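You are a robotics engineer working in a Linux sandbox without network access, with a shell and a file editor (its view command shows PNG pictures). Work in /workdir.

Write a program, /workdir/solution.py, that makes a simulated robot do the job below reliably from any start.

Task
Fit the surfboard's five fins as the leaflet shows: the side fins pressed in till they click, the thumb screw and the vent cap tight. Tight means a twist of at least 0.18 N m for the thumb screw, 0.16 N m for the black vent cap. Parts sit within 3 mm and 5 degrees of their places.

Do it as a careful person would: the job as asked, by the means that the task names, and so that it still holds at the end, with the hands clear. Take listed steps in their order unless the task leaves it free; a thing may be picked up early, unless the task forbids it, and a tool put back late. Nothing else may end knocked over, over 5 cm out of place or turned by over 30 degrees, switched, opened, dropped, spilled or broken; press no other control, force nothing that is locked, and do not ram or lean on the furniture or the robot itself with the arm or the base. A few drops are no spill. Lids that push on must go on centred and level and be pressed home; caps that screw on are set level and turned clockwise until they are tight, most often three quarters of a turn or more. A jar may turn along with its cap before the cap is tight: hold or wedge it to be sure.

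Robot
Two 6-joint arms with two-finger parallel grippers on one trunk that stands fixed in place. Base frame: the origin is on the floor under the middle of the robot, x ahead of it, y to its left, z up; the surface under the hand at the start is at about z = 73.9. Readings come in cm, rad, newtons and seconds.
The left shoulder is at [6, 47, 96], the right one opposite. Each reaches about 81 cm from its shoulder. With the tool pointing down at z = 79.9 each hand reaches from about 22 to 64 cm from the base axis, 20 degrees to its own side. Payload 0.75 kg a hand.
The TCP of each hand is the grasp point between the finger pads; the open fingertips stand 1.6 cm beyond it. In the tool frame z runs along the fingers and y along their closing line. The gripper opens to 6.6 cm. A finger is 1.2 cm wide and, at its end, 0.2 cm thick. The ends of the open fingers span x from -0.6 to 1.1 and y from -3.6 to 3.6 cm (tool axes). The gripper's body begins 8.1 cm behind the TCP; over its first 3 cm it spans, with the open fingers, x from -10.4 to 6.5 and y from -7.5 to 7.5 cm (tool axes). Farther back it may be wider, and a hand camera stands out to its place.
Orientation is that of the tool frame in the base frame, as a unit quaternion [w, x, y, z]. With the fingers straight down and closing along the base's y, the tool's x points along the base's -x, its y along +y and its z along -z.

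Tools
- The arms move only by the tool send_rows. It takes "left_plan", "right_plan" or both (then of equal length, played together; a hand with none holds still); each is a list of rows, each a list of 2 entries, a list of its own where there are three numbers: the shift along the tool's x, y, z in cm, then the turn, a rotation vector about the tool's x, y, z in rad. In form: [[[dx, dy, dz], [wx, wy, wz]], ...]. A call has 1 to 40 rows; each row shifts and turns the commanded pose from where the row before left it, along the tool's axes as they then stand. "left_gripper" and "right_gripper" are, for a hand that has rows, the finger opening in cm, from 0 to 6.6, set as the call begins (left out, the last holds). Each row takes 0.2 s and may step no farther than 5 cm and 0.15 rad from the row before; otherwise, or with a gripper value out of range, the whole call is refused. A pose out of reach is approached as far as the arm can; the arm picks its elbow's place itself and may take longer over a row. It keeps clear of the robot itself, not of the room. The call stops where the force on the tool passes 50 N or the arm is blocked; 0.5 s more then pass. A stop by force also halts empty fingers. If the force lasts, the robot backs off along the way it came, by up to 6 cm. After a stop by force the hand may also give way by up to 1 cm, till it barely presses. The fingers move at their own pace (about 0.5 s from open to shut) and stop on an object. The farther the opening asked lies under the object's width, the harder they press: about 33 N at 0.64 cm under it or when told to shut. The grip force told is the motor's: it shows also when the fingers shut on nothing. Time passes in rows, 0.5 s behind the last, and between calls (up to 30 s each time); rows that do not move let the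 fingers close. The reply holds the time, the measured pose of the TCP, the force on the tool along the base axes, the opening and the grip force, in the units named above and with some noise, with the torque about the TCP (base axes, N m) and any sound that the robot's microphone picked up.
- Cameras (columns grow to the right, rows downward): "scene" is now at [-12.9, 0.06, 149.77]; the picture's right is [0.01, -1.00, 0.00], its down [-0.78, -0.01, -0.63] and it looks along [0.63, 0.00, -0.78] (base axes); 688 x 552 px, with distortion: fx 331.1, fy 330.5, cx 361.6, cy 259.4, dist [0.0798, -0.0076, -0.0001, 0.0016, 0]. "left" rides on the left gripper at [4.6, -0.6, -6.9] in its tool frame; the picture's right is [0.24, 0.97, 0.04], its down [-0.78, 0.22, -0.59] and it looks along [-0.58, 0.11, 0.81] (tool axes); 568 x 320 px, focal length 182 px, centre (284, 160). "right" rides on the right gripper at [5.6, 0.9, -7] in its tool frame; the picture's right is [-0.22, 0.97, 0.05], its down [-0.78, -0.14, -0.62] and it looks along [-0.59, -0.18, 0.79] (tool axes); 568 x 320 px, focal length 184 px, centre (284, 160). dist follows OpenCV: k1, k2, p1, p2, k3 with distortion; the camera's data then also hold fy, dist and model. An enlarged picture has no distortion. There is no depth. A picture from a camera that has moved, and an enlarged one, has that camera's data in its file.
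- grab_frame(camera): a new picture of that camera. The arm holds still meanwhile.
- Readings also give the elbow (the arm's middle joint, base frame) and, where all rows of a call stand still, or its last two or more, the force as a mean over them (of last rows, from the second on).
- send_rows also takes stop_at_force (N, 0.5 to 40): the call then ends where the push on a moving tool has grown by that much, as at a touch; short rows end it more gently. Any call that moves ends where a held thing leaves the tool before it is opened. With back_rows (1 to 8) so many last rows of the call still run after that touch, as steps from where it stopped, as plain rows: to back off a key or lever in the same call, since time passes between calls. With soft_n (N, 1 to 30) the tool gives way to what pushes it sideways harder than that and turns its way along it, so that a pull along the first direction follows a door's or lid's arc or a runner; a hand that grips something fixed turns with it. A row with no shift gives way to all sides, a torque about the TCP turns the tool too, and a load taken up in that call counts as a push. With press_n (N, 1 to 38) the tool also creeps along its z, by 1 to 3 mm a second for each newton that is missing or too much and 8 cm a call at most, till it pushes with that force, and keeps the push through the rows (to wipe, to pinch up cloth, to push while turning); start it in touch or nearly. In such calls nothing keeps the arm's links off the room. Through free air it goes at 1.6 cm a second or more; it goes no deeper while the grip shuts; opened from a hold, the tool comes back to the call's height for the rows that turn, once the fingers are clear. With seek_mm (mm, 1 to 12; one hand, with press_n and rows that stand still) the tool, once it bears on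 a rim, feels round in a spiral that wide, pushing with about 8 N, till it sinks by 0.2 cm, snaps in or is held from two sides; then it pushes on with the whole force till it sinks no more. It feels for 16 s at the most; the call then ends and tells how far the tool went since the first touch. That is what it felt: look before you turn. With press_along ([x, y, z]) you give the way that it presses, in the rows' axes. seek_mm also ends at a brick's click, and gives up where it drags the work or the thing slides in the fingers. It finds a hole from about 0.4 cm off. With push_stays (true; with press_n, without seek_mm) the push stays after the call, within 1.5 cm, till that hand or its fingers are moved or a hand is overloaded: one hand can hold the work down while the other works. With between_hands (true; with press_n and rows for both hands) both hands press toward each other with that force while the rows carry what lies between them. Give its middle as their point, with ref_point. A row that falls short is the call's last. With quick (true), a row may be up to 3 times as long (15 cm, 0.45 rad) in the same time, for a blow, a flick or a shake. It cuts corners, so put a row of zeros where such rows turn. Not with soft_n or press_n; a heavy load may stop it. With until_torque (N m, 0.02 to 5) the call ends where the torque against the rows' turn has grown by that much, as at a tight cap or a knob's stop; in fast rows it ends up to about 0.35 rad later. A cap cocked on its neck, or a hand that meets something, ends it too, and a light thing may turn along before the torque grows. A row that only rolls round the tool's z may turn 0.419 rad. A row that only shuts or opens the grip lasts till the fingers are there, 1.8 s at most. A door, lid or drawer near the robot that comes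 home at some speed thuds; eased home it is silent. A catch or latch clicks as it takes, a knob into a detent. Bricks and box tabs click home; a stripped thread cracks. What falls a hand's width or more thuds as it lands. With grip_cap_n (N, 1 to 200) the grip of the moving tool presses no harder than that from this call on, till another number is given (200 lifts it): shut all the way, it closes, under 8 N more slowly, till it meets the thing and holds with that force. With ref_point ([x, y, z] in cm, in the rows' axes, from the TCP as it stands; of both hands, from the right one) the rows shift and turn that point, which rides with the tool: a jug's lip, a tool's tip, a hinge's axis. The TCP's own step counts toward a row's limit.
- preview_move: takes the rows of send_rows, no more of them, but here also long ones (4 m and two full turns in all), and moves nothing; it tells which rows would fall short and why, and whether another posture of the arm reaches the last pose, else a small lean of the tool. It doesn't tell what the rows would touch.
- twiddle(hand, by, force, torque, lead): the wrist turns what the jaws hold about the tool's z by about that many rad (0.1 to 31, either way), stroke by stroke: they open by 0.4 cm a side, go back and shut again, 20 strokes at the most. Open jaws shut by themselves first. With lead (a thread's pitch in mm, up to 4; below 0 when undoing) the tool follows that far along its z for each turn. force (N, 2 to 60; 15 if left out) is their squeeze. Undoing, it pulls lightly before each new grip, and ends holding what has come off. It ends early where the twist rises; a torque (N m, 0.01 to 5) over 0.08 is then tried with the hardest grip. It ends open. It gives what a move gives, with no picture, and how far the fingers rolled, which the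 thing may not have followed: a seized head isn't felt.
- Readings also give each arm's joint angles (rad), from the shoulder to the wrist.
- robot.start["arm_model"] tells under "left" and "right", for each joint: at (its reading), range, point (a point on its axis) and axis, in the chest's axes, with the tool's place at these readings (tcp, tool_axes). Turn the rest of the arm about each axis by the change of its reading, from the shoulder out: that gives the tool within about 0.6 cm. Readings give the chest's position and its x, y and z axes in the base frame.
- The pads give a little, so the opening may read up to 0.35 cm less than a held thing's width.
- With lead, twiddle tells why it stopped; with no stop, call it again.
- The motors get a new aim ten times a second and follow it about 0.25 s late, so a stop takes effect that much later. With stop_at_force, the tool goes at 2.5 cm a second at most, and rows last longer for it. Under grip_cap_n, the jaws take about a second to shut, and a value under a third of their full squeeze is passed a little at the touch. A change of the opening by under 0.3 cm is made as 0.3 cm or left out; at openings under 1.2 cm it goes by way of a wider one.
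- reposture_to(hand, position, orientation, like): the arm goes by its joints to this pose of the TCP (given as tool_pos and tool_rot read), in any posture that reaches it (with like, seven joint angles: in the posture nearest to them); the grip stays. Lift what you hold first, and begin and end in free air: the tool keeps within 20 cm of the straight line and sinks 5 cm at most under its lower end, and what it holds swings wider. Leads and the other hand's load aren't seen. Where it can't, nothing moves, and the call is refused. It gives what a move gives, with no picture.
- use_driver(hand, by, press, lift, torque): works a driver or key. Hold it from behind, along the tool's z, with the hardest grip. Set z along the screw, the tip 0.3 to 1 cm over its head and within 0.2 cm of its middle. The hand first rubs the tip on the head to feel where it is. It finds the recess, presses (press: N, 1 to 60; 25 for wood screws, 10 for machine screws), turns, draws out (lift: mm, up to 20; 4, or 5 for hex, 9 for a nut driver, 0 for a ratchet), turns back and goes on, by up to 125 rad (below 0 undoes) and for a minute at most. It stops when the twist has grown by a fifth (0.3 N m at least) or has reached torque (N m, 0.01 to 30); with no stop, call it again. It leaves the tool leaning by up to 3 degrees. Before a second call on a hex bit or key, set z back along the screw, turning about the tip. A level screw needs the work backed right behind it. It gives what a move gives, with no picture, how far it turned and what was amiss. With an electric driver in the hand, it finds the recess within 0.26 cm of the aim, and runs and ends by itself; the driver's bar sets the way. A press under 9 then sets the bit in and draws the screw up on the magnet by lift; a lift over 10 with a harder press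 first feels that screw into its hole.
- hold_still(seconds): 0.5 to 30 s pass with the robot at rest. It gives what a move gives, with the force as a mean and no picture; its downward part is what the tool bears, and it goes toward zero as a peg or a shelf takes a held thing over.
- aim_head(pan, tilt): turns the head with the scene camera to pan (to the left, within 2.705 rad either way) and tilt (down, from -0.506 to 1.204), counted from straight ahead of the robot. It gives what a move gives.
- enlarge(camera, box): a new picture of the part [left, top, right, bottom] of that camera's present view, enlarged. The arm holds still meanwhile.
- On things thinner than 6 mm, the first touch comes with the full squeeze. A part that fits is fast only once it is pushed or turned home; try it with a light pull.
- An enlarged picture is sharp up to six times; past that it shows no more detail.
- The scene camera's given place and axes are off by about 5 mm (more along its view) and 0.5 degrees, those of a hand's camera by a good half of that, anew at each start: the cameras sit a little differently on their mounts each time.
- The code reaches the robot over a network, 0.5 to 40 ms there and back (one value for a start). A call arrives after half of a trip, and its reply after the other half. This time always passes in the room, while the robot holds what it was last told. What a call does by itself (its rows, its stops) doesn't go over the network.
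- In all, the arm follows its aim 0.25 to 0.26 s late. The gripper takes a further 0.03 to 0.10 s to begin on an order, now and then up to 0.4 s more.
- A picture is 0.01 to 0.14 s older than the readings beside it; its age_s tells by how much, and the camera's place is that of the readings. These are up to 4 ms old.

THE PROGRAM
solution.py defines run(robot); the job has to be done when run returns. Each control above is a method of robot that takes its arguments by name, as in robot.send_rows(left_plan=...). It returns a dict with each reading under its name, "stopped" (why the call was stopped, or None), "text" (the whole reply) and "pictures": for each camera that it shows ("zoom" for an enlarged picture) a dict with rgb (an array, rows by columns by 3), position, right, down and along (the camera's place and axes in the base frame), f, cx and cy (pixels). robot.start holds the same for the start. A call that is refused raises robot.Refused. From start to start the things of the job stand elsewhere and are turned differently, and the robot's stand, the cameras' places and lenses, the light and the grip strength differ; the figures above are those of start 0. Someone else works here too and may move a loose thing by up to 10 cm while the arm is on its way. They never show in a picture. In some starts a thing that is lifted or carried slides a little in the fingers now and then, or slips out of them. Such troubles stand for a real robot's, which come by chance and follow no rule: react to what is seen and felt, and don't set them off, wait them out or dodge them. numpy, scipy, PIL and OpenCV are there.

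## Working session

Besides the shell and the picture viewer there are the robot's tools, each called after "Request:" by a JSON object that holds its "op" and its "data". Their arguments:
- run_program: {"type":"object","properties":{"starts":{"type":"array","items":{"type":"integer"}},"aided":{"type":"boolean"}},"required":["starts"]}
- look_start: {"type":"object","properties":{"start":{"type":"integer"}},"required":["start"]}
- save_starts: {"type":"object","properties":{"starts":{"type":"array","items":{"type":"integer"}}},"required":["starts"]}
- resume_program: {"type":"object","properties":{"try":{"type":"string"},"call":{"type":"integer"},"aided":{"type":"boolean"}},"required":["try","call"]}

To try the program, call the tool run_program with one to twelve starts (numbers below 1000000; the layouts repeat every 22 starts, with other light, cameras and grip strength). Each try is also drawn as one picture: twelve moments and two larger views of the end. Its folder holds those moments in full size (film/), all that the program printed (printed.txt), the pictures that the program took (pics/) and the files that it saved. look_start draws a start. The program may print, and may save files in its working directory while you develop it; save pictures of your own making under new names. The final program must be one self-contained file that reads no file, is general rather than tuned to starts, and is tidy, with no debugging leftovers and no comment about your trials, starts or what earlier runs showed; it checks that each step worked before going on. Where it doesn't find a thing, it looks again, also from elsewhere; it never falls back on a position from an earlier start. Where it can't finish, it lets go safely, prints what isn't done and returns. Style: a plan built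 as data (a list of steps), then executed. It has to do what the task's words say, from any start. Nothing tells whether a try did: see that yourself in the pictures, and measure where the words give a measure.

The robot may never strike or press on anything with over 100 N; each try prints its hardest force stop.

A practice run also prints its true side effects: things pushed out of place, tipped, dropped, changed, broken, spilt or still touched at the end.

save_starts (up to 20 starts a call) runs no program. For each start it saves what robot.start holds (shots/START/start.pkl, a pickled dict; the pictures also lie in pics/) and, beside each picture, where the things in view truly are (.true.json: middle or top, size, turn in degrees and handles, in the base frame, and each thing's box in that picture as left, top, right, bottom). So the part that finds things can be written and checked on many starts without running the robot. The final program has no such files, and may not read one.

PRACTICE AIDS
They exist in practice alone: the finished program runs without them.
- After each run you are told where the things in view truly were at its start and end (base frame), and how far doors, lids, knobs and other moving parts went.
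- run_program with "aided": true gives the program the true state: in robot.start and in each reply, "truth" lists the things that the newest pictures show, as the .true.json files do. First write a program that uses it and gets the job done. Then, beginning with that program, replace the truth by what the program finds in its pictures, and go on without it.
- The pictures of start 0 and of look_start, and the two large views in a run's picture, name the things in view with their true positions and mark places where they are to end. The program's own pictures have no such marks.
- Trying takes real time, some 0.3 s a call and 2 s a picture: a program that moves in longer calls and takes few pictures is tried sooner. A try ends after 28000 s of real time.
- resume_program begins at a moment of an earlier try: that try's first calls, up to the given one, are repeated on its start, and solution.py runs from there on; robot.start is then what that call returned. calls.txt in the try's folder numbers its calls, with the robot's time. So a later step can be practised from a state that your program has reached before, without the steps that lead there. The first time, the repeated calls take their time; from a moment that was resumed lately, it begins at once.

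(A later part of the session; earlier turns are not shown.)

```bash
cd /workdir && cat src/30_picture.py src/35_board.py src/37_shapes.py
```

```text
# ---------------------------------------------------------------- pictures

class Picture:
    """A picture and its camera; pose is the camera's, as told at first and corrected later."""

    def __init__(self, camera, data):
        self.camera, self.rgb = camera, np.array(data["rgb"], np.float32, order="C")
        left, _, right = np.linalg.svd(np.array([data["right"], data["down"], data["along"]]).T)
        self.told = self.pose = frame(left @ right, data["position"])
        self.focal = np.array([data["f"], data.get("fy", data["f"])])
        self.centre = np.array([data["cx"], data["cy"]]) - .5
        self.dist = data.get("dist")
        self.size = np.array(self.rgb.shape[1::-1])

    def pixels(self, seen):
        """Pixels of points given in the camera's frame."""
        flat = seen[..., :2] / np.maximum(seen[..., 2:], .05)
        if self.dist is not None:
            k1, k2, p1, p2, k3 = self.dist
            square = np.minimum((flat ** 2).sum(-1, keepdims=True), 3)
            flat = (flat * (1 + square * (k1 + square * (k2 + square * k3))
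                            + 2 * (flat @ [p2, p1])[..., None]) + square * [p2, p1])
        return flat * self.focal + self.centre

    def project(self, points):
        return self.pixels((points - self.pose[:3, 3]) @ self.pose[:3, :3])

    def rays(self, pixels):
        flat = (pixels - self.centre) / self.focal
        return unit(np.concatenate([flat, np.ones_like(flat[..., :1])], -1) @ self.pose[:3, :3].T)

    def slopes(self, points):
        """How the points' pixels change as the points move: n by 2 by 3."""
        steps = self.project(points[:, None] + .01 * np.eye(3)) - self.project(points)[:, None]
        return steps.transpose(0, 2, 1) / .01

    def box_round(self, points, most=6.):
        """The box to enlarge so that it shows the points."""
        pixels = np.clip(self.project(points), 0, self.size)
        low, high = pixels.min(0), pixels.max(0)
        half = self.size / 2 * np.clip(((high - low) / self.size).max(), 1 / most, .98)
        middle = np.clip((low + high) / 2, half, self.size - half - 1)
        return [int(value) for value in (*(middle - half), *(middle + half))]

    def hide(self, points):
        """Blank what the hull of the points covers."""
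        seen = carry(inv(self.pose), points)
        pixels = self.pixels(seen[seen[:, 2] > .5]).round().astype(np.int32)
        if len(pixels) > 2:
            cv2.fillConvexPoly(self.rgb, cv2.convexHull(pixels), (np.nan,) * 3)


def sample(image, pixels):
    """The image's values at the pixels; not a number outside it."""
    flat = np.clip(pixels.reshape(-1, 2), -9, 9999).astype(np.float32)
    block = np.resize(flat, (len(flat) // 1024 + 1, 1024, 2))
    values = cv2.remap(image, block, None, cv2.INTER_LINEAR, borderValue=(np.nan,) * 4)
    return values.reshape(-1, *image.shape[2:])[:len(flat)].reshape(pixels.shape[:-1] + image.shape[2:])


def blurred(image, sigma):
    return cv2.GaussianBlur(image, (0, 0), sigma)


def find_edges(picture, points, normals, reach, fitting):
    """Seek each outline point's edge across the outline, up to reach cm away.

    fitting(inside, outside) rates the colours on both sides from 0 to 1. Gives which points
    have an edge, the edges' pixels and the directions sought in."""
    slopes, starts = picture.slopes(points), picture.project(points)
    sight = points - picture.pose[:3, 3]
    along = unit(np.einsum("nij,nj->ni", slopes, np.cross(sight, normals)))
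    across = along[:, ::-1] * [1, -1]
    per_cm = np.einsum("ni,nij,nj->n", across, slopes, normals)
    across *= np.sign(per_cm)[:, None]
    span = np.clip(reach * picture.focal[0] / norm(sight, axis=1), 2, 70)
    steps = np.arange(-np.ceil(span.max()) - 5, np.ceil(span.max()) + 5.1, .5)
    lines = starts[:, None] + steps[:, None] * across[:, None]
    colours = sum(sample(picture.rgb, lines + k * along[:, None]) for k in (-1, 0, 1)) / 3
    inside, outside = colours[:, 2:-14], colours[:, 14:-2]
    change = np.nan_to_num(norm(colours[:, 10:-6] - colours[:, 6:-10], axis=2))
    peak = (change >= np.roll(change, 1, 1)) & (change >= np.roll(change, -1, 1))
    near = np.maximum(1 - .6 * (steps[8:-8] / span[:, None]) ** 2, 0) * (abs(steps[8:-8]) <= span[:, None])
    fit = np.nan_to_num(fitting(inside, outside))
    score = peak * (fit > .3) * (change > 8) * fit * np.sqrt(change) * near
    rows, best = np.arange(len(points)), score.argmax(1)
    window = colours[rows[:, None], best[:, None] + np.arange(3, 14)]
    first, jump = window[:, :2].mean(1), window[:, -2:].mean(1) - window[:, :2].mean(1)
    share = np.einsum("nkc,nc->nk", window[:, 2:-2] - first[:, None], jump) / ((jump ** 2).sum(1) + 1)[:, None]
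    fine = 1.75 - np.clip(share, -.2, 1.2).sum(1) / 2
    found = (score[rows, best] > 0) & (abs(fine) < 1.2) & (sight @ picture.pose[:3, 2] > .5)
    return found, starts + (steps[best + 8] + fine)[:, None] * across, across


class Body:
    """Something whose pose is fitted, expected near a pose with a spread (cm and rad) on its axes."""

    def __init__(self, shape, pose, spread=None):
        self.shape, self.pose, self.expected = shape, pose, pose
        self.spread = None if spread is None else np.repeat(spread, 6 // len(spread))
        self.seen, self.doubt = {}, None


def fit_outlines(pictures, bodies, reaches, camera_spread=None):
    """Move the free bodies, and the cameras named in camera_spread, till outlines lie on edges.

    Each body's seen then holds, by camera, the share of its outline that lies on an edge, and
    doubt its pose's covariance. Gives the free cameras as bodies."""
    cameras = {p.camera: Body(None, p.pose, camera_spread[p.camera])
               for p in pictures if p.camera in (camera_spread or {})}
    free = [body for body in (*bodies, *cameras.values()) if body.spread is not None]
    column = {body: slice(6 * k, 6 * k + 6) for k, body in enumerate(free)}
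    prior = np.zeros((6 * len(free),) * 2)
    for body in free:
        axes = np.kron(np.eye(2), body.expected[:3, :3])
        prior[column[body], column[body]] = axes @ np.diag(body.spread ** -2.) @ axes.T
    for reach in reaches:
        matches = []
        for picture, body in itertools.product(pictures, bodies):
            points, normals = body.shape.outline(carry(inv(body.pose), picture.pose[:3, 3]))
            found, edges, across = find_edges(picture, carry(body.pose, points), normals @ body.pose[:3, :3].T,
                                              reach, body.shape.fitting)
            matches.append((picture, body, points[found], edges[found], across[found], len(points)))
        for attempt in range(5):
            normal = prior.copy()
            pull = prior @ np.concatenate([gap(body.pose, body.expected) for body in free])
            for body in bodies:
                body.seen = {}
            for picture, body, points, edges, across, count in matches:
                places = carry(body.pose, points)
                slope = np.einsum("ni,nij->nj", across, picture.slopes(places))
                miss = ((edges - picture.project(places)) * across).sum(1)
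                per_cm = picture.focal[0] / norm(places - picture.pose[:3, 3], axis=1)
                noise = np.hypot(.4, body.shape.ROUGH * per_cm)
                tolerance = np.maximum(noise, reach * per_cm * .5 * .7 ** attempt)
                weight = .15 / noise ** 2 / (1 + (miss / tolerance / 1.5) ** 2) ** 2
                slopes = np.zeros((len(points), len(prior)))
                for mover, sign in ((body, 1), (cameras.get(picture.camera), -1)):
                    if mover in column:
                        slopes[:, column[mover]] = sign * np.c_[slope, np.cross(places - mover.pose[:3, 3], slope)]
                normal += slopes.T @ (slopes * weight[:, None])
                pull += slopes.T @ (miss * weight)
                share = (abs(miss) < 2.5 * noise).sum() / count
                body.seen[picture.camera] = max(share, body.seen.get(picture.camera, 0))
            doubt = inv(normal)
            for body in free:
                body.pose = nudged(body.pose, (doubt @ pull)[column[body]])
                body.doubt = doubt[column[body], column[body]]
            for picture in pictures:
                if picture.camera in cameras:
                    picture.pose = cameras[picture.camera].pose
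    return cameras


# ---------------------------------------------------------------- the things' shapes
# Measures are in cm at size 1. A thing's x points to the board's tail and its z up.

class Boxes:
    """The black boxes in the board's face; the origin is the middle of the centre fin's."""

    ROUGH = .01
    HEIGHT = 9.2        # of the face over the bench
    PLACES = {"centre": (0, 0, 12.8, 2.27), "screw": (-10, 0, 2.27, 1.97), "vent": (-23.5, 0, 2.76, 2.46),
              "far rear": (-4.5, 11.2, 6.45, 2.02), "near rear": (-4.5, -11.2, 6.45, 2.02),
              "far front": (-17.5, 15, 8.47, 2.02), "near front": (-17.5, -15, 8.47, 2.02)}
    HALF_WIDTHS = [(-90, 25), (-28, 22), (-10, 19), (0, 16), (7, 13), (12.8, 10)]

    def __init__(self, size):
        points, normals = [], []
        for (x, y, length, width), sign in itertools.product(self.PLACES.values(), (1, -1)):
            for t in np.linspace(.3 - length / 2, length / 2 - .3, int(length / .35)):
                points.append((x + t, y + sign * width / 2, 0))
                normals.append(sign * Y)
            for t in np.array([-.8, -.6, -.4, .4, .6, .8]) * width / 2:
                points.append((x + sign * length / 2, y + t, 0))
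                normals.append(sign * X)
        self.points, self.normals = size * np.array(points), np.array(normals)

    def outline(self, eye):
        along = np.cross(Z, self.normals)
        normals = unit(np.cross(self.points - eye, along))
        return self.points, normals * np.sign((normals * self.normals).sum(1))[:, None]

    @staticmethod
    def fitting(inside, outside):
        face = np.percentile(np.nan_to_num(outside[..., 1]), 85)
        return 1. * ((outside[..., 1] > np.maximum(1.4 * inside[..., 1] + 15, .55 * face))
                     & (outside[..., 1] > .95 * outside[..., 0]) & (inside[..., 0] < 1.4 * inside[..., 2] + 12))

    def contrast(self, picture, poses):
        """How well the boxes show, for each of the board's poses in the camera's frame."""
        green = blurred(picture.rgb[..., 1], 1.2)
        sides = [sample(green, picture.pixels((self.points[::3] + k * self.normals[::3])
                                              @ poses[:, :3, :3].transpose(0, 2, 1) + poses[:, None, :3, 3]))
                 for k in (-.6, .6, -2.9)]
        return np.nan_to_num(np.minimum(sides[1], sides[2]) - sides[0]).clip(-10, 80).mean(1)


def rim(line, across, half, radius=0., step=.3):
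    """Both edges of a slab's rim: rows of place, outward normal, face normal and rounding."""
    rows = []
    for start, end in itertools.pairwise(np.asarray(line, float)):
        outward, count = unit(np.cross(end - start, across)), int(norm(end - start) / step) + 1
        for k, side in itertools.product(range(count), (1, -1)):
            place = start + (end - start) * (k + .5) / count - radius * outward + side * (half - radius) * across
            rows.append([*place, *outward, *(side * across), radius])
    return rows


def ring(middle, radius, count=24):
    angles = np.linspace(0, 2 * np.pi, count + 1)[:, None]
    return middle + radius / np.cos(np.pi / count) * (np.cos(angles) * X + np.sin(angles) * Y)


def ramp(values, zero, one):
    return np.clip((values - zero) / (one - zero), 0, 1)


def weighted_median(values, weights):
    order = np.argsort(values)
    return values[order[np.searchsorted(np.cumsum(weights[order]), weights.sum() / 2)]]


def hue_purity_light(colours):
    red, green, blue = np.moveaxis(colours, -1, 0)
    light = colours.max(-1)
    hue = np.degrees(np.arctan2(3 ** .5 * (green - blue), 2 * red - green - blue))
    return hue, (light - colours.min(-1)) / (light + 8), light


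class Solid:
    """A shape given by its edges. CREASES tells whether edges inside its outline show too."""

    ROUGH, CREASES = .02, False

    def __init__(self, name, size, edges):
        self.name, self.size = name, size
        edges = np.array(edges)
        self.points, self.rounding = size * edges[:, :3], size * edges[:, 9]
        self.outward, self.faces = edges[:, 3:6], edges[:, 6:9]

    def outline(self, eye):
        """The points of the outline seen from eye, and their normals across the view."""
        rim_seen, face_seen = (((eye - self.points) * normals).sum(1) - self.rounding
                               for normals in (self.outward, self.faces))
        shown = (rim_seen * face_seen < 0) | (self.CREASES & (face_seen > 0))
        normals = unit(np.cross(eye - self.points, np.cross(self.outward, self.faces)))
        normals *= np.sign((normals * (self.outward + (rim_seen * face_seen < 0)[:, None] * self.faces)).sum(1))[:, None]
        return (self.points + self.rounding[:, None] * normals)[shown], normals[shown]

    def fitting(self, inside, outside):
        return ramp(norm(inside - outside, axis=-1), 4, 24)


class Fin(Solid):
    """The origin is the middle of the tab's top."""

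    # The blade's outline from the foot of its leading edge on, in shares of its base and height.
    BLADE = np.array([(-.491, 0), (-.128, .56), (-.065, .646), (.018, .726), (.113, .791), (.51, .988),
                      (.574, 1.001), (.649, .986), (.736, .927), (.735, .882), (.581, .742), (.523, .658),
                      (.454, .462), (.436, .376), (.436, .278), (.488, 0)])
    # Base, height, thickness, the tab's length, depth and thickness, and the hue.
    KINDS = {"red": [12.63, 13.33, .79, 11.07, 1.58, .65, 2], "orange": [10.89, 11.06, .645, 6.9, 1.4, .45, 19],
             "yellow": [8.24, 8.4, .645, 4.9, 1.4, .45, 48]}
    PLATE = [-11, -5.1, .89, .38, -10.05, .35]    # from, to, half width, thickness, the hole's place and radius
    ROUNDING = [.19]

    def __init__(self, name, size, seated=False):
        base, height, thick, length, depth, tab, self.hue = self.KINDS[name]
        end = 0 if seated else length / 2
        edges = rim(np.insert([(-end, 0), *(self.BLADE * (base, height)), (end, 0)], 1, 0, 1), Y, thick / 2, self.ROUNDING[0])
        if not seated:
            foot = np.array([(1, 0, -.1), (1, 0, -1), (-1, 0, -1), (-1, 0, -.1)]) * (length / 2, 0, depth)
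            edges += rim(foot, Y, tab / 2, .1, .2)
        if name == "red":
            front, back, half, plate, hole, radius = self.PLATE
            sides = np.array([(back, half), (front, half), (front, -half), (back, -half)])
            edges += rim(np.insert(sides, 2, plate / 2, 1), Z, plate / 2, .03)
        super().__init__(name, size, edges)
        self.base, self.height, self.thick, self.depth = size * np.array([base, height, thick, depth])
        self.seated, self.title = seated, f"{name} fin"

    def spot(self, along, up):
        return np.array([along * self.base, 0, up * self.height])

    def likeness(self, colours):
        hue, purity, light = hue_purity_light(colours)
        return ramp(abs(hue - self.hue), 20, 13) * ramp(purity, .35, .9) * ramp(light, 25, 90)

    def fitting(self, inside, outside):
        """Colours are rated against the fin's own, which is the commonest fin-like one inside."""
        inner = np.nan_to_num(inside[:, :inside.shape[1] // 2 + 1]).reshape(-1, 3)
        weights = self.likeness(inner) ** 2
        own_hue, own_purity, _ = (weighted_median(values, weights) for values in hue_purity_light(inner))

        def rating(colours):
            hue, purity, light = hue_purity_light(colours)
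            return ramp(abs(hue - own_hue), 22, 6) * ramp(purity / (own_purity + .01), .15, .9) * ramp(light, 25, 70)

        return ramp(rating(inside) - rating(outside), 0, .4)


class Knob(Solid):
    """The thumb screw or the vent cap; the origin is the middle of its head."""

    ROUGH = .04
    # The head's radius and height, how far below its middle the tip is, and that middle over the holder's top.
    KINDS = {"screw": [1.22, 1.25, 2.58, 1.18], "vent": [1.38, 1.38, 1.9, .82]}
    TITLES = {"screw": "thumb screw", "vent": "vent cap"}

    def __init__(self, name, size):
        radius, height = self.KINDS[name][:2]
        super().__init__(name, size, rim(ring(0 * Z, radius, 36), Z, height / 2, .05))
        self.radius, self.height, self.depth, self.stored = size * np.array(self.KINDS[name])
        self.CREASES, self.thick, self.title = name == "screw", 2 * self.radius, self.TITLES[name]

    def likeness(self, colours):
        _, purity, light = hue_purity_light(colours)
        return ramp(light, 110, 60) if self.name == "vent" else ramp(purity, .4, .2)

    def fitting(self, inside, outside):
        if self.name == "screw":
            return super().fitting(inside, outside)
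        return ramp(outside.max(-1) / (inside.max(-1) + 5), 1.1, 2) * ramp(inside.max(-1), 150, 90)


class Block(Solid):
    """The screw holder; the origin is the middle of its top, with the vent cap toward x."""

    CREASES = True
    LENGTH, WIDTH, HEIGHT = 12, 5, 2.4
    SEATS = {"screw": -3, "vent": 3}

    def __init__(self, size):
        corners = np.array([(1, 1, -1), (-1, 1, -1), (-1, -1, -1), (1, -1, -1), (1, 1, -1)])
        super().__init__("screw holder", size, rim(corners * (self.LENGTH, self.WIDTH, self.HEIGHT) / 2, Z, self.HEIGHT / 2))
        self.thick, self.depth, self.title = size * self.WIDTH, size * self.HEIGHT, self.name


def search(parts, picture, places, turns, margin=.4):
    """The score and pose of the best of all places and turns for a group of shapes with their poses."""
    maps = {shape: blurred(shape.likeness(picture.rgb).astype(np.float32), 1.) for shape, _ in parts}

    def scores(axes, spots, count, apart):
        total = 0
        for shape, seat in parts:
            pose = frame(axes) @ seat
            points, normals = shape.outline(carry(inv(pose), picture.pose[:3, 3] - spots.mean(0)))
            some = np.linspace(0, len(points) - 1, count + 2).astype(int)[1:-1]
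            inside, outside = (sample(maps[shape], picture.project(carry(pose, (points + k * normals)[some]) + spots[:, None]))
                               for k in (-apart, apart))
            total = total + np.nan_to_num(inside - outside).mean(1) / len(parts)
        return total

    best = -1, None
    for axes in turns:
        likely = places[np.argsort(scores(axes, places, 8, 1.5 * margin))[-100:]]
        fine = scores(axes, likely, 40, margin)
        if fine.max() > best[0]:
            best = fine.max(), frame(axes, likely[fine.argmax()])
    return best


def grid(low, high, height, cell):
    xs, ys = (np.arange(a, b + 1e-6, cell) for a, b in zip(low, high))
    return np.stack(np.broadcast_arrays(xs[:, None], ys, height), -1)
```

```bash
cd /workdir && cat src/40_rig.py src/45_part.py
```

```text
# ---------------------------------------------------------------- calibration

BENCH_HEIGHT = 73.9


class Rig:
    """Both arms and the head camera, calibrated against the boxes of the strapped-down board."""

    # Stations from which a hand looks at the board: the place from the centre box, yaw, lean, side.
    STATIONS = {
        "left": [((-8, 12, 19), 180, 0, 0), ((-3, 15, 18), 130, 10, 0), ((0, 17, 17), 90, 0, 0),
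                 ((-6, 14, 17), 180, 5, -30), ((-3, 12, 15), -130, 20, 0), ((-2, 14, 18), -90, 15, 0),
                 ((2, 18, 14), -90, 55, 0), ((6, 18, 13), -90, 35, -15), ((-7, 14, 11), -90, 35, 0)],
        "right": [((-15, -21, 22), -135, 0, 0), ((-11, -17, 21), -90, -10, 0), ((-9, -18, 23), 180, 0, 25),
                  ((-8, -16, 24), 135, 45, 15), ((-6, -13, 25), 90, 75, 0), ((-3, -12, 22), 90, 55, 0),
                  ((-7, -14, 24), 80, 62, -15)]}

    def __init__(self, robot):
        self.link = Link(robot)
        self.left, self.right = Arm(self.link, "left"), Arm(self.link, "right")
        self.arms = {"left": self.left, "right": self.right}
        self.views = {side: Picture(side, robot.start["pictures"][side]) for side in self.arms}
        self.told_eyes = {side: arm.eye for side, arm in self.arms.items()}
        self.size, self.board, self.head = 1., None, None
        self.sightings, self.errors = [], np.zeros(47)

    def look(self, camera, points=None, most=6.):
        """A picture, enlarged round the points if any, with the camera's calibrated pose."""
        pose = self.head if camera == "scene" else self.arms[camera].pose() @ self.arms[camera].eye
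        self.views[camera].pose = pose
        picture = self.link.picture(camera, None if points is None else self.views[camera].box_round(points, most))
        picture.pose = pose
        return picture

    def without_hands(self, picture):
        """The picture with the grippers' fingers blanked; for the head camera, all their parts."""
        for side, arm in self.arms.items():
            for piece in gripper_pieces(arm.reading("width"))[:4 if side == picture.camera else None]:
                if picture.camera in ("scene", side):
                    picture.hide(carry(arm.pose(), piece))
        return picture

    def measure(self, bodies, arm=None, reaches=(.8, .5, .3, .15)):
        """Fit the bodies to new pictures of the head and of the arm, whose pose is corrected too."""
        points = np.concatenate([carry(body.pose, body.shape.points) for body in bodies])
        pictures = [self.look("scene", np.r_[points + 1.5, points - 1.5])]
        if arm:
            pictures.append(self.without_hands(self.look(arm.side)))
        eyes = fit_outlines(pictures, [*bodies, Body(Boxes(self.size), self.board)], reaches,
                            arm and {arm.side: (.15, .004)})
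        if arm:
            arm.local = arm.local + gap(arm.pose(), eyes[arm.side].pose @ inv(arm.eye))

    def park(self, arm):
        """Take the hand up and out of the head camera's view of the work."""
        arm.travel(hand_pose(arm.shoulder + [24, 6, 12], 180), BENCH_HEIGHT + 29)

    def find_board(self):
        for arm in self.arms.values():
            self.park(arm)
        for pan, tilt in ((.1, .85), (.4, .8), (-.2, .8)):
            self.link.act("aim_head", pan=pan, tilt=tilt)
            view = self.views["scene"] = self.link.picture("scene")
            self.head = view.told
            self.size, self.board = self.search_board(view)
            boxes = Boxes(self.size)
            picture = self.look("scene", carry(self.board, 1.15 * boxes.points + X))
            board = Body(boxes, self.board, (2, 2, 4, .01, .01, .1))
            fit_outlines([picture], [board], (1, .7, .4, .2))
            if board.seen["scene"] > .6:
                self.sight("scene", [picture], board.pose)
                self.first_board, self.first_size = self.board, self.size
                return self.adjust()
        raise Trouble("the board's fin boxes are not to be seen")

    @staticmethod
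    def search_board(view, cell=.35):
        """Match the boxes' pattern against the dark marks in a view from above."""
        plan = grid((15, -25), (90, 80), BENCH_HEIGHT + Boxes.HEIGHT, cell)
        green = np.nan_to_num(sample(view.rgb, view.project(plan))[..., 1])
        dark = cv2.morphologyEx(green, cv2.MORPH_BLACKHAT, np.ones((13, 13)))
        span = np.arange(-66, 67) * cell
        offsets = np.stack(np.broadcast_arrays(span[:, None], span, 0.), -1)
        best = (-1,)
        for size, yaw in itertools.product(np.arange(.86, 1.15, .025), rad(np.arange(-120, -59, 2))):
            spots = offsets @ turn(Z * yaw) / size - 9 * X
            pattern = sum((abs(spots[..., 0] - x) < length / 2) & (abs(spots[..., 1] - y) < width / 2)
                          for x, y, length, width in Boxes.PLACES.values())
            _, score, _, (column, row) = cv2.minMaxLoc(
                cv2.matchTemplate(dark, pattern.astype(np.float32), cv2.TM_CCOEFF_NORMED))
            if score > best[0]:
                best = score, size, upright(plan[row + 66, column + 66], yaw) @ frame(place=9 * size * X)
        return best[1:]

    def sight(self, camera, pictures, board_pose):
        """Note where the pictures put their camera against the board, if they show enough of it."""
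        board = Body(Boxes(self.size), board_pose)
        fit_outlines(pictures, [board], (1, .8, .5), {camera: (1, .05)})
        eye = fit_outlines(pictures, [board], (.4, .25, .12), {camera: (3, .1)})[camera]
        if board.seen[camera] < .3:
            return False
        pose = inv(board_pose) @ eye.pose
        pose[:3, 3] /= self.size
        doubt = eye.doubt + np.diag(np.repeat([.04, .002], 3) ** 2) * (camera in self.arms)
        joints = self.arms[camera].joints() if camera in self.arms else None
        self.sightings.append((camera, joints, pose, np.linalg.cholesky(inv(doubt)).T))
        return True

    def adjust(self):
        """Fit the board's pose and size and the errors of cameras and joints to all sightings."""
        per_arm = np.r_[.015, .015, .015, .05, .05, .05, 1e-5, .001, .002, .015, .015, 1e-5, [.2] * 3, [.003] * 3]
        spread = np.r_[5, 5, 5, .2, .1, .3, .3, .5, [.005] * 3, per_arm, per_arm]

        def take(errors):
            values = errors * spread
            self.board = nudged(self.first_board, np.r_[values[:3], 0, 0, values[3]])
            self.size = self.first_size * (1 + values[4])
            self.head = self.views["scene"].told @ nudged(frame(), values[5:11])
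            for (side, arm), own in zip(self.arms.items(), values[11:].reshape(2, 3, 6)):
                arm.offset, arm.flex, arm.eye = own[0], own[1], nudged(self.told_eyes[side], own[2])

        def misfit(errors):
            take(errors)
            misses = [errors, [(self.bench - BENCH_HEIGHT) / .8]]
            for camera, joints, pose, weights in self.sightings:
                arm = self.arms.get(camera)
                expected = arm.forward(joints + arm.hidden(joints)) @ arm.eye if arm else self.head
                miss = weights @ gap(expected, self.board @ frame(pose[:3, :3], pose[:3, 3] * self.size))
                misses.append(miss / (1 + miss @ miss / 25) ** .3)
            return np.concatenate(misses)

        self.errors = least_squares(misfit, self.errors, ftol=1e-4, max_nfev=25).x
        take(self.errors)

    @property
    def bench(self):
        return self.board[2, 3] - Boxes.HEIGHT * self.size

    def seat(self, name):
        """The pose of a box's mouth."""
        return self.board @ frame(place=self.size * np.r_[Boxes.PLACES[name][:2], 0])

    def over_board(self, points, margin=0.):
        """Which points lie over or under the board, widened by the margin."""
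        x, y, _ = carry(inv(self.board), points).T
        return abs(y) - margin < self.size * np.interp((x - margin) / self.size, *np.transpose(Boxes.HALF_WIDTHS), right=-99)

    def calibrate(self, side):
        """Look at the board from several stations and learn how the arm's readings are off."""
        arm, count = self.arms[side], 0
        for place, *angles in self.STATIONS[side]:
            pose = arm.reachable(hand_pose(self.board[:3, 3] + place, *angles), .15)
            if arm.leeway(pose) < .1:
                continue
            arm.move(pose, grip=6.6)
            if self.sight_board(arm):
                count += 1
                if count in (1, 3):
                    self.adjust()
        if count < 4:
            raise Trouble(f"the {side} hand's camera does not find the board")
        self.adjust()
        self.park(arm)

    def sight_board(self, arm):
        boxes, picture = Boxes(self.size), self.without_hands(self.look(arm.side))
        swings = rad(list(itertools.product(np.arange(-11, 11.1, 1), np.arange(-11, 11.1, 1), np.arange(-8, 9, 2))))
        turned = np.tile(np.eye(4), (len(swings), 1, 1))
        turned[:, :3, :3] = turn(swings)
        best = turned[boxes.contrast(picture, turned @ inv(picture.pose) @ self.board).argmax()]
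        seeming = carry(picture.pose @ best @ inv(picture.pose) @ self.board, 1.1 * boxes.points + X)
        pictures, box = [picture], picture.box_round(seeming)
        if box[2] - box[0] < .6 * picture.size[0]:
            pictures.append(self.without_hands(self.look(arm.side, seeming)))
        for each in pictures:
            each.pose = each.pose @ inv(best)
        return self.sight(arm.side, pictures, self.board)


# ---------------------------------------------------------------- handling

class Lost(Trouble):
    """What the hand should hold is not in it."""


class Part:
    """A loose thing: where it stands, or where it sits in the hand that holds it."""

    def __init__(self, rig, shape, pose):
        self.rig, self.shape, self.arm, self.seat = rig, shape, None, pose

    @property
    def pose(self):
        return self.arm.pose() @ self.seat if self.arm else self.seat

    def put(self, pose, arm=None):
        self.arm, self.seat = arm, inv(arm.pose()) @ pose if arm else pose

    def hand_for(self, pose):
        """Where the hand has to be for the part to have that pose."""
        return pose @ inv(self.seat)

    def check_hold(self):
        if self.arm.reading("width") < .6 * self.shape.thick:
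            raise Lost(f"the {self.arm.side} hand does not hold the {self.shape.title}")

    def take(self, arm):
        pose = self.pose
        arm.grip(0)
        self.put(pose, arm)
        self.check_hold()

    def release(self, opening):
        arm = self.arm
        self.put(self.pose)
        arm.relax()
        arm.grip(opening)

    def depth(self, mouth):
        """How far the part is below the pose in which it just meets its hole."""
        return mouth[2, 3] - self.pose[2, 3]

    def bear(self, mouth, force, deeper, aside=(0, 0)):
        goal = shifted(mouth, np.r_[aside, -self.depth(mouth) - deeper])
        self.arm.bear([self.hand_for(goal)], force, mouth[:3, 3] - self.shape.depth * Z)
        self.check_hold()

    def feel_in(self, mouth, enough, radius):
        """Lower the part lightly, and slide it round on the rim till it has sunk enough."""
        self.arm.move(self.hand_for(shifted(mouth, -.15 * Z)), .2)
        angles = np.arange(12) * np.pi / 3
        spiral = radius * np.linspace(.5, 1, 12)[:, None] * np.c_[np.cos(angles), np.sin(angles)]
        for aside in [(0, 0), (0, 0), *spiral, (0, 0)]:
            self.bear(mouth, 1.5, .25, aside)
            if self.depth(mouth) > enough:
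                return True
        return False

    def lift_off(self, mouth, height):
        self.bear(mouth, 0, -.2)
        self.arm.move(self.hand_for(shifted(mouth, height * Z)), .5)


def backed(pose, by):
    """The hand's pose drawn back along its fingers."""
    return shifted(pose, -by * pose[:3, 2])


def clearance(hand, opening, obstacles):
    """The distance from the gripper at that pose to the nearest of the obstacles' points."""
    return obstacles.query(carry(hand, np.concatenate(gripper_pieces(opening, 5))))[0].min()
```

```bash
cd /workdir && cat src/50_fins.py src/60_knobs.py dev/e3.py dev/dbg.py dev/build.sh
```

```text
# ---------------------------------------------------------------- fins

class FinWork:
    """The right hand takes a fin out of the holder and passes it to the left, which fits it."""

    ROW = [("orange", -12), ("orange", -6), ("yellow", 0), ("yellow", 6), ("red", 12)]
    HOLDER_HEIGHT = 2.6
    OPENING = 3.2

    def __init__(self, rig):
        self.rig, self.waiting, self.holder = rig, list(self.ROW), None
        self.fitted = {}

    def standing(self):
        """The fins that still wait, with their poses in the holder."""
        return [(Fin(name, self.rig.size, True), frame(place=self.rig.size * y * Y)) for name, y in self.waiting]

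    def find_holder(self):
        rig = self.rig
        places = grid((22, -38), (72, 22), rig.bench + self.HOLDER_HEIGHT * rig.size, .6).reshape(-1, 3)
        picture = rig.without_hands(rig.look("scene", np.r_[places - 8 * X, places + 15 * Z]))
        turns = turn(rad(np.arange(-150, -29, 4))[:, None] * Z)
        score, self.holder = search(self.standing(), picture, places[~rig.over_board(places, -2)], turns)
        if score < .15:
            raise Trouble("no fins are to be seen in the holder")

    def see_waiting(self, arm=None):
        """The pose of the next fin, if it stands where the holder was last seen."""
        shape, seat = self.standing()[-1]
        body = Body(shape, self.holder @ seat, (.6, .6, .15, .025, .005, .04))
        self.rig.measure([body], arm)
        if body.seen["scene"] > .35:
            self.holder = upright((body.pose @ inv(seat))[:3, 3], yaw_of(body.pose))
            self.holder = shifted(self.holder, body.pose[:3, 3] - (self.holder @ seat)[:3, 3])
            return body.pose

    def way_out(self, shape, pose):
        """The fin's poses out of its slot, out from under the board's tail, and up."""
        risen = shifted(pose, (shape.depth + .7) * Z)
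        drawn = next(each for each in (shifted(risen, by * pose[:3, 0]) for by in itertools.count())
                     if not self.rig.over_board(carry(each, shape.points), 1.5).any())
        return [risen, drawn, shifted(drawn, 14 * Z)]

    def pick(self):
        rig, arm = self.rig, self.rig.right
        shape = Fin(self.waiting[-1][0], rig.size)
        self.find_holder()
        pose = self.see_waiting()
        if pose is None:
            raise Trouble(f"the {shape.title} is not to be seen in the holder")
        grips = [backed(hand_pose(shape.spot(.4, .76), 180, lean), .9) for lean in (55, 60, 50, 65, 45, 70, 40)]
        grip = max(grips, key=lambda each: min(.1, arm.leeway(pose @ each, backed(pose @ each, 5))))
        arm.travel(backed(pose @ grip, 6), rig.bench + 22, self.OPENING)
        for back in (5, 0):
            pose = self.see_waiting(arm)
            if pose is None:
                raise Trouble(f"the {shape.title} has been moved")
            arm.move(backed(pose @ grip, back), 1., within=.15)
        fin = Part(rig, shape, pose)
        fin.take(arm)
        self.waiting.pop()
        risen, drawn, high = map(fin.hand_for, self.way_out(shape, pose))
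        arm.move(risen, .4, within=.3)
        arm.move(drawn, 1.)
        arm.move(arm.reachable(high), 2.)
        return fin

    def see_held(self, fin, arm):
        """Measure how the fin sits in the hand; arm's camera helps."""
        fin.check_hold()
        body = Body(fin.shape, fin.pose, (.5, .1, .5, .015, .1, .015))
        self.rig.measure([body], arm, (1.2, .8, .5, .3, .15))
        if body.seen["scene"] < .35:
            raise Trouble(f"the {fin.shape.title} is not to be seen in the hand")
        fin.put(body.pose, fin.arm)

    def hand_over(self, fin, grip):
        rig, left, right = self.rig, self.rig.left, self.rig.right
        meeting = upright((37, 6, rig.bench + 18.5), rad(-90))
        right.move(fin.hand_for(meeting), 2.)
        left.travel(backed(meeting @ grip, 10), rig.bench + 29, self.OPENING)
        self.see_held(fin, left)
        left.move(backed(fin.pose @ grip, 6), 1., within=.2)
        left.move(fin.pose @ grip, 1.)
        self.see_held(fin, left)
        left.move(fin.pose @ grip, .5, within=.12)
        fin.take(left)
        right.grip(self.OPENING)
        right.move(backed(right.pose(), 7), 1.5)
        right.move(hand_pose(right.shoulder + [27, 14, 8], 90, 55))

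    def lean_needed(self, pose, grip):
        """The least tilt of the fin toward the robot with which the left hand gets it to the pose."""
        for tilt in rad(np.arange(0, 25, .5)):
            hand = pose @ frame(turn(X * tilt)) @ grip
            if self.rig.left.leeway(hand, shifted(hand, 2.5 * Z)) > .01:
                break
        return tilt

    def grip_for(self, shape, box):
        grips = [backed(hand_pose(shape.spot(.03, .43), 0, lean), .9) for lean in (35, 30, 40, 45, 50)]
        return min(grips, key=lambda grip: self.lean_needed(self.rig.seat(box), grip))

    def set_in(self, fin, box):
        """Bring the tab over its slot and feel it in."""
        rig, arm, shape = self.rig, self.rig.left, fin.shape
        seat = rig.seat(box)
        tilt = self.lean_needed(seat, inv(fin.seat))
        mouth = seat @ frame(turn(X * tilt)) @ frame(place=shape.depth * Z)
        over = fin.hand_for(shifted(mouth, 15 * rig.size * Z))[2, 3]
        arm.travel(arm.reachable(fin.hand_for(shifted(mouth, 2 * Z)), .01), over)
        self.see_held(fin, arm)
        arm.move(fin.hand_for(shifted(mouth, .9 * Z)), .5, within=.12)
        for radius in (.2, .3, .3, .45):
            self.see_held(fin, arm)
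            arm.move(fin.hand_for(shifted(mouth, .4 * Z)), .5, within=.08)
            if fin.feel_in(mouth, .5, radius):
                return mouth, tilt
            fin.lift_off(mouth, .9)
        raise Trouble(f"the {shape.title} does not go into its box")


# ---------------------------------------------------------------- thumb screw and vent cap

class KnobWork:
    """The right hand stands the screw holder on the board's tail, where the left can reach the knobs."""

    STANDS = [(4, -9), (6, -8.5), (8, -8), (1.5, -9.5), (9.5, -7.5)]     # in the board's frame

    def __init__(self, rig, fins):
        self.rig, self.fins = rig, fins
        self.waiting, self.block, self.home, self.grip = list(Block.SEATS), None, None, None

    def stored(self, name):
        """A knob and its pose in the holder."""
        knob = Knob(name, self.rig.size)
        return knob, frame(place=knob.size * Block.SEATS[name] * X + knob.stored * Z)

    def bodies(self, pose):
        return [Body(Block(self.rig.size), pose, (.5, .5, .15, .005, .005, .1)),
                *(Body(knob, pose @ seat, (.5, .5, .15, .02, .02, .001)) for knob, seat in map(self.stored, self.waiting))]

    def find_holder(self):
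        rig, parts = self.rig, list(map(self.stored, self.waiting))
        top = rig.bench + Block.HEIGHT * rig.size
        places = grid((22, -50), (74, 12), top, .5).reshape(-1, 3)
        picture = rig.without_hands(rig.look("scene", places))
        guesses = sorted((search(parts, picture, places, turn(rad(np.arange(first, first + 45, 7.5))[:, None] * Z), .3)
                          for first in range(0, 360, 45)), key=lambda guess: -guess[0])
        for _, pose in guesses:
            self.block = Part(rig, Block(rig.size), pose)
            if self.see_holder():
                return
        raise Trouble("the screw holder is not to be seen")

    def see_holder(self, arm=None):
        """Correct the holder's pose, if it stands near where it was."""
        bodies = self.bodies(self.block.pose)
        self.rig.measure(bodies, arm)
        seen = max(bodies[0].seen.values()) > .5
        if seen:
            self.block.put(bodies[0].pose, self.block.arm)
        return seen

    def obstacles(self, *more):
        fins = [(shape, self.fins.holder @ seat) for shape, seat in self.fins.standing()] + list(self.fins.fitted.values())
        return KDTree(np.concatenate([carry(pose, shape.points) for shape, pose in fins] + list(more)))

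    def plan_move(self, *goals):
        """The grip on the holder and the goal that suit each other best."""
        arm, obstacles, size = self.rig.right, self.obstacles(), self.rig.size

        def merit(pose, grip):
            hands = pose @ grip, shifted(pose @ grip, 3.5 * Z), shifted(pose @ grip, 7 * Z)
            return min(2.5, 25 * arm.leeway(*hands[:2]), *(clearance(hand, 6.6, obstacles) for hand in hands))

        grips = [backed(hand_pose((x * size, 0, -1.1 * size), 180, lean), 1)
                 for x in (0, -1.5, -3, -4.5, 2) for lean in (-20, -30, -10, -40, -48, 0)]
        at_first = [merit(self.block.pose, grip) for grip in grips]
        choices = [(min(first, merit(goal, grip)) - .01 * k, grip, goal)
                   for k, (first, grip) in enumerate(zip(at_first, grips)) for goal in goals]
        return max(choices, key=lambda choice: choice[0])

    def move_holder(self, grip, goal):
        rig, arm, block = self.rig, self.rig.right, self.block
        over = rig.bench + 18.5
        arm.travel(arm.reachable(shifted(block.pose @ grip, 6 * Z), .02), over, 6.6)
        for height in (3, 0):
            if not self.see_holder(arm):
                raise Trouble("the screw holder has been moved")
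            arm.move(shifted(block.pose @ grip, 3 * Z), 1., within=.12)
        arm.move(block.pose @ grip, .6, within=.15)
        block.take(arm)
        self.home = block.pose if self.home is None else self.home
        arm.move(shifted(arm.pose(), 3 * Z), .6)
        arm.travel(block.hand_for(shifted(goal, 2 * Z)), over, step=1.5)
        self.see_holder(arm)
        arm.move(block.hand_for(shifted(goal, .6 * Z)), .4, within=.2)
        for _ in range(5):
            block.bear(goal, 1.5, .25)
        block.release(6.6)
        arm.move(shifted(arm.pose(), 3.5 * Z), .6)
        rig.park(arm)
        if not self.see_holder():
            raise Trouble("the screw holder does not stand where it was put")

    def fetch_holder(self):
        rig = self.rig
        self.find_holder()
        stands = [rig.board @ upright(rig.size * np.array([x, y, Block.HEIGHT]), np.pi) for x, y in self.STANDS]
        merit, self.grip, stand = self.plan_move(*stands)
        self.move_holder(self.grip, stand)

    def return_holder(self):
        self.move_holder(self.grip, self.home)

    def hand_over(self, place, rise):
        """The upright left hand round a knob there, turned to clear the fins and the head's view."""
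        arm = self.rig.left
        sight = KDTree(place + np.arange(3, 25, .5)[:, None] * unit(self.rig.head[:3, 3] - place))
        obstacles = self.obstacles()

        def merit(hand):
            hands = hand, shifted(hand, rise * Z)
            return (min(2, 20 * arm.leeway(*hands), clearance(hand, 4.5, obstacles))
                    + .3 * min(clearance(each, 3, sight) for each in hands))

        return max((hand_pose(place + 1.15 * Z, yaw) for yaw in range(90, 280, 10)), key=merit)

    def pick(self, name):
        rig, arm = self.rig, self.rig.left
        shape, seat = self.stored(name)
        pose = self.block.pose @ seat
        grip = shifted(self.hand_over(pose[:3, 3], 2), -pose[:3, 3])
        arm.travel(shifted(grip, pose[:3, 3] + 3 * Z), rig.board[2, 3] + 17, shape.thick + 1.6)
        for height in (1.5, 0, 0):
            body = Body(shape, pose, (.4, .4, .1, .015, .015, .001))
            rig.measure([body], arm, (.6, .4, .25, .15))
            if min(body.seen.values()) < .3:
                raise Trouble(f"the {shape.title} is not to be seen in its holder")
            pose = body.pose
            arm.move(shifted(grip, pose[:3, 3] + height * Z), .5, within=.07)
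        knob = Part(rig, shape, pose)
        knob.take(arm)
        arm.move(shifted(arm.pose(), 2.5 * Z), .3)
        return knob

    def see_held(self, knob):
        knob.check_hold()
        body = Body(knob.shape, knob.pose, (.2, .2, .2, .02, .02, .001))
        self.rig.measure([body], knob.arm, (.4, .25, .15))
        knob.put(body.pose, knob.arm)

    def set_in(self, knob):
        rig, arm, shape = self.rig, self.rig.left, knob.shape
        plate = Fin.PLATE[3] * rig.size * (shape.name == "screw")
        place = rig.seat(shape.name)[:3, 3] + (plate + shape.depth) * Z
        mouth = upright(place, yaw_of(self.hand_over(place, -1) @ knob.seat))
        arm.travel(knob.hand_for(shifted(mouth, 2 * Z)), rig.board[2, 3] + 19)
        arm.move(knob.hand_for(shifted(mouth, .8 * Z)), .5, within=.12)
        for radius in (.2, .3, .3, .45):
            self.see_held(knob)
            arm.move(knob.hand_for(shifted(mouth, .4 * Z)), .5, within=.07)
            if knob.feel_in(mouth, plate + .35, radius):
                return mouth
            return mouth


_b=Part.bear
def _bear(s,mouth,force,deeper,aside=(0,0)):
    _b(s,mouth,force,deeper,aside); dbg('#%d'%SPY.n,'f',force,np.array(aside) if any(aside) else '',g6(gap(frame(),inv(mouth)@s.pose)),'F',np.round(s.arm.reading('contact_force')).astype(int))
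Part.bear=_bear
def fit(r,w,box):
    a=r.left
    fin=w.pick(); g=w.grip_for(fin.shape,box); w.hand_over(fin,g); sh=fin.shape; seat=r.seat(box)
    mouth,tilt=w.set_in(fin,box); dbg(box,'tilt',np.degrees(tilt),'local',g6(a.local),'inhand',g6(gap(g,inv(fin.seat))))
    r.link.heard.clear()
    for f in (2,2,3,6)+((10,15,20) if box!='centre' and tilt<.1 else ()):
        fin.bear(mouth,f,.3 if f<4 else .1)
        if 'snap' in r.link.heard: break
    def final():
        b=Body(Fin(sh.name,r.size,True),seat,(.1,.03,.5,.03,.05,.01)); r.measure([b],None,(1.2,.8,.5,.3,.15)); dbg('final',g6(gap(frame(),inv(seat)@b.pose)),b.seen); w.fitted[box]=b.shape,b.pose
    if tilt>.02 and 'snap' not in r.link.heard:
        final(); gp=carry(inv(fin.seat),[0,0,1]); d=fin.depth(mouth); H=a.pose()
        fin.release(1.7); final()
        tgt=carry(seat,gp+(sh.depth-d)*Z)
        for t in rad(np.arange(0,15,.5)):
            R_=turn(seat[:3,0]*t)@H[:3,:3]; G=frame(R_,tgt-R_[:,2])
            if a.leeway(G)>.01: break
        a.move(G,.2,within=.1); st(a,'upright'); final()
        a.grip(3.2)
    else: fin.release(3.2)
    H=a.pose(); v=H[:3,2]-seat[:3,1]*(H[:3,2]@seat[:3,1]); a.move(a.reachable(shifted(H,-7*v),0),1.)
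    if box!='centre' and 'snap' not in r.link.heard:
        spot=carry(seat,sh.spot(.14,.805))
        for lean in range(0,40):
            G=seat@hand_pose(sh.spot(.14,.805),-90,-lean)@frame(place=(-.3,0,-1.65))
            if a.leeway(G,shifted(G,3*Z))>.08: break
        dbg('lean',lean); a.travel(shifted(G,3*Z),G[2,3]+5,0); a.move(shifted(G,1*Z),.5,within=.08); final(); r.look('left'); a.move(shifted(G,.3*Z),.3)
        for f in (2,2,5,10,15,20,25,30):
            a.bear([shifted(G,Z*(a.pose()[2,3]-G[2,3]-.15))],f,spot); dbg('top',f,g6(gap(inv(seat)@G,inv(seat)@a.pose())),a.reading('contact_force'))
            if 'snap' in r.link.heard: break
        final(); a.relax(); a.move(shifted(G,3*Z),1)
    r.park(a); final()
def run(robot):
    r=Rig(robot); r.find_board(); r.calibrate('left'); r.calibrate('right'); show_cal(r)
    w=FinWork(r); a=r.left; k=KnobWork(r,w)
    fit(r,w,'centre')
    r.park(r.right); k.fetch_holder(); dbg('grip',p6(k.grip),'stand',p6(inv(r.board)@k.block.pose))
    for name,tq in (('screw',.22),('vent',.2)):
        kn=k.pick(name); k.waiting.remove(name); dbg('inhand',p6(kn.seat)); mouth=k.set_in(kn); dbg('inhand',p6(kn.seat),g6(a.local))
        for f in (2,2,4,4): kn.bear(mouth,f,.2)
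        dbg(tr('screw' if name=='screw' else 'cap'))
        for i in range(2):
            rep=r.link.act('twiddle',hand='left',by=12,torque=tq,lead=1.); dbg(kn.depth(mouth),a.joints(),a.reading('width'))
            r.look('scene',mouth[:3,3]+4*np.r_[np.eye(3),-np.eye(3)]); dbg(tr('thumb' if name=='screw' else 'cap'))
            if rep['stopped']: break
        a.lead=a.load=np.zeros(6); a.grip(4.5); a.move(shifted(a.pose(),4*Z),1)
    r.park(a); k.return_holder()
    for box in ('far rear','near rear','far front','near front'): fit(r,w,box)


# ================= development only
import pickle as _pk, time as _time, os as _os, traceback as _tb
np.set_printoptions(precision=2, suppress=True, linewidth=250)
_out = None
def dbg(*a):
    global _out
    if _out is None: _out = open('out.txt', 'w')
    print(' '.join(' '.join(('%.2f' % x) if isinstance(x, float) else str(x) for x in a).split()), file=_out, flush=True)
def g6(v): return str(np.asarray(v[:3])) + str(np.degrees(v[3:]).round(1))
def p6(M): return str(M[:3, 3]) + str(Rotation.from_matrix(M[:3, :3]).as_euler('ZYX', True).round(1))
class Spy:
    def __init__(s, robot):
        s._r = robot; s.start = robot.start; s.Refused = robot.Refused; s.n = 0; s.truth = robot.start.get('truth'); s.log = []
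    def __getattr__(s, name):
        def call(**kw):
            r = getattr(s._r, name)(**kw); s.n += 1
            if r.get('truth') is not None: s.truth = r['truth']
            k = dict(r); k['pictures'] = {c: {a: (cv2.imencode('.jpg', b, [cv2.IMWRITE_JPEG_QUALITY, 97, cv2.IMWRITE_JPEG_SAMPLING_FACTOR, cv2.IMWRITE_JPEG_SAMPLING_FACTOR_444])[1] if a == 'rgb' else b) for a, b in p.items()} for c, p in r.get('pictures', {}).items()}
            s.log.append((name, kw, k))
            if name not in ('grab_frame', 'enlarge'):
                extra = [l for l in r['text'].split('\n') if not l.startswith(('left_', 'right_', 'chest', 'head', 'clock', 'left joints', 'right joints'))]
                if extra: dbg('   #%d' % s.n, name, extra)
            return r
        return call
SPY = None
_fit = fit_outlines
_fits = []
def fit_outlines(pictures, bodies, reaches, camera_spread=None):
    before = [p.pose for p in pictures]; start = [b.pose for b in bodies]
    cams = _fit(pictures, bodies, reaches, camera_spread)
    if SPY: _fits.append(dict(n=SPY.n, pics=[(p.n, p.camera, b, p.pose) for p, b in zip(pictures, before)], reaches=reaches, cs=camera_spread,
        bodies=[(type(b.shape).__name__, getattr(b.shape, 'name', '')+'!'*getattr(b.shape,'seated',0), getattr(b.shape, 'size', None), s0, b.pose, b.spread, dict(b.seen)) for b, s0 in zip(bodies, start)]))
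    return cams
_pi = Picture.__init__
def _pinit(s, camera, data): _pi(s, camera, data); s.n = SPY.n if SPY else 0
Picture.__init__ = _pinit
_bi = Boxes.__init__
def _binit(s, size): _bi(s, size); s.size = size
Boxes.__init__ = _binit
def st(arm, tag=''):
    dbg('#%d' % SPY.n, tag, arm.side[0], arm.pose()[:3, 3], 'lead', (arm.lead * 1e3).round().astype(int), 'F', arm.reading('contact_force'), 'T', arm.reading('ft_torque'), 'w', arm.reading('width'), arm.reading('finger_force'))
def tr(name):
    return [(t['centre'], t.get('yaw'), t.get('tilt'), t['foot_top_z']) for t in (SPY.truth or []) if name in t['name']]
_run = run
def run(robot):
    global SPY
    SPY = Spy(robot)
    try: _run(SPY)
    except Exception: dbg(_tb.format_exc()); print(_tb.format_exc()[-600:])
    finally:
        dbg('cpu', _time.process_time()); _pk.dump(dict(start=robot.start, log=SPY.log, fits=_fits), open('log.pkl', 'wb'))
def show_cal(r,full=False):
    dbg('size',round(r.size,4)*100,'board',p6(r.board),'bench',r.bench,'head',r.errors[5:11])
    for s,a in r.arms.items(): dbg(s,'off',np.degrees(a.offset),'flex',np.degrees(a.flex),'eye',g6(gap(r.told_eyes[s],a.eye)))
    res=[]
    for camera,joints,pose,w in r.sightings:
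        arm=r.arms.get(camera); e=arm.forward(joints+arm.hidden(joints))@arm.eye if arm else r.head
        m=gap(e,r.board@frame(pose[:3,:3],pose[:3,3]*r.size)); res.append('%s%.1f'%(camera[0],norm(w@m)))
    dbg('res',*res)
#!/bin/bash
# build.sh [experiment.py]  -> dev build ;  build.sh final -> clean build
cd /workdir
if [ "$1" = final ]; then cat src/[0-9]*.py > solution.py
else (cat src/[0-9]*.py; [ -n "$1" ] && cat "$1"; cat dev/dbg.py) > solution.py; fi
(cat src/[0-9]*.py) > dev/lib.py
python -c "import ast;ast.parse(open('solution.py').read())"
```

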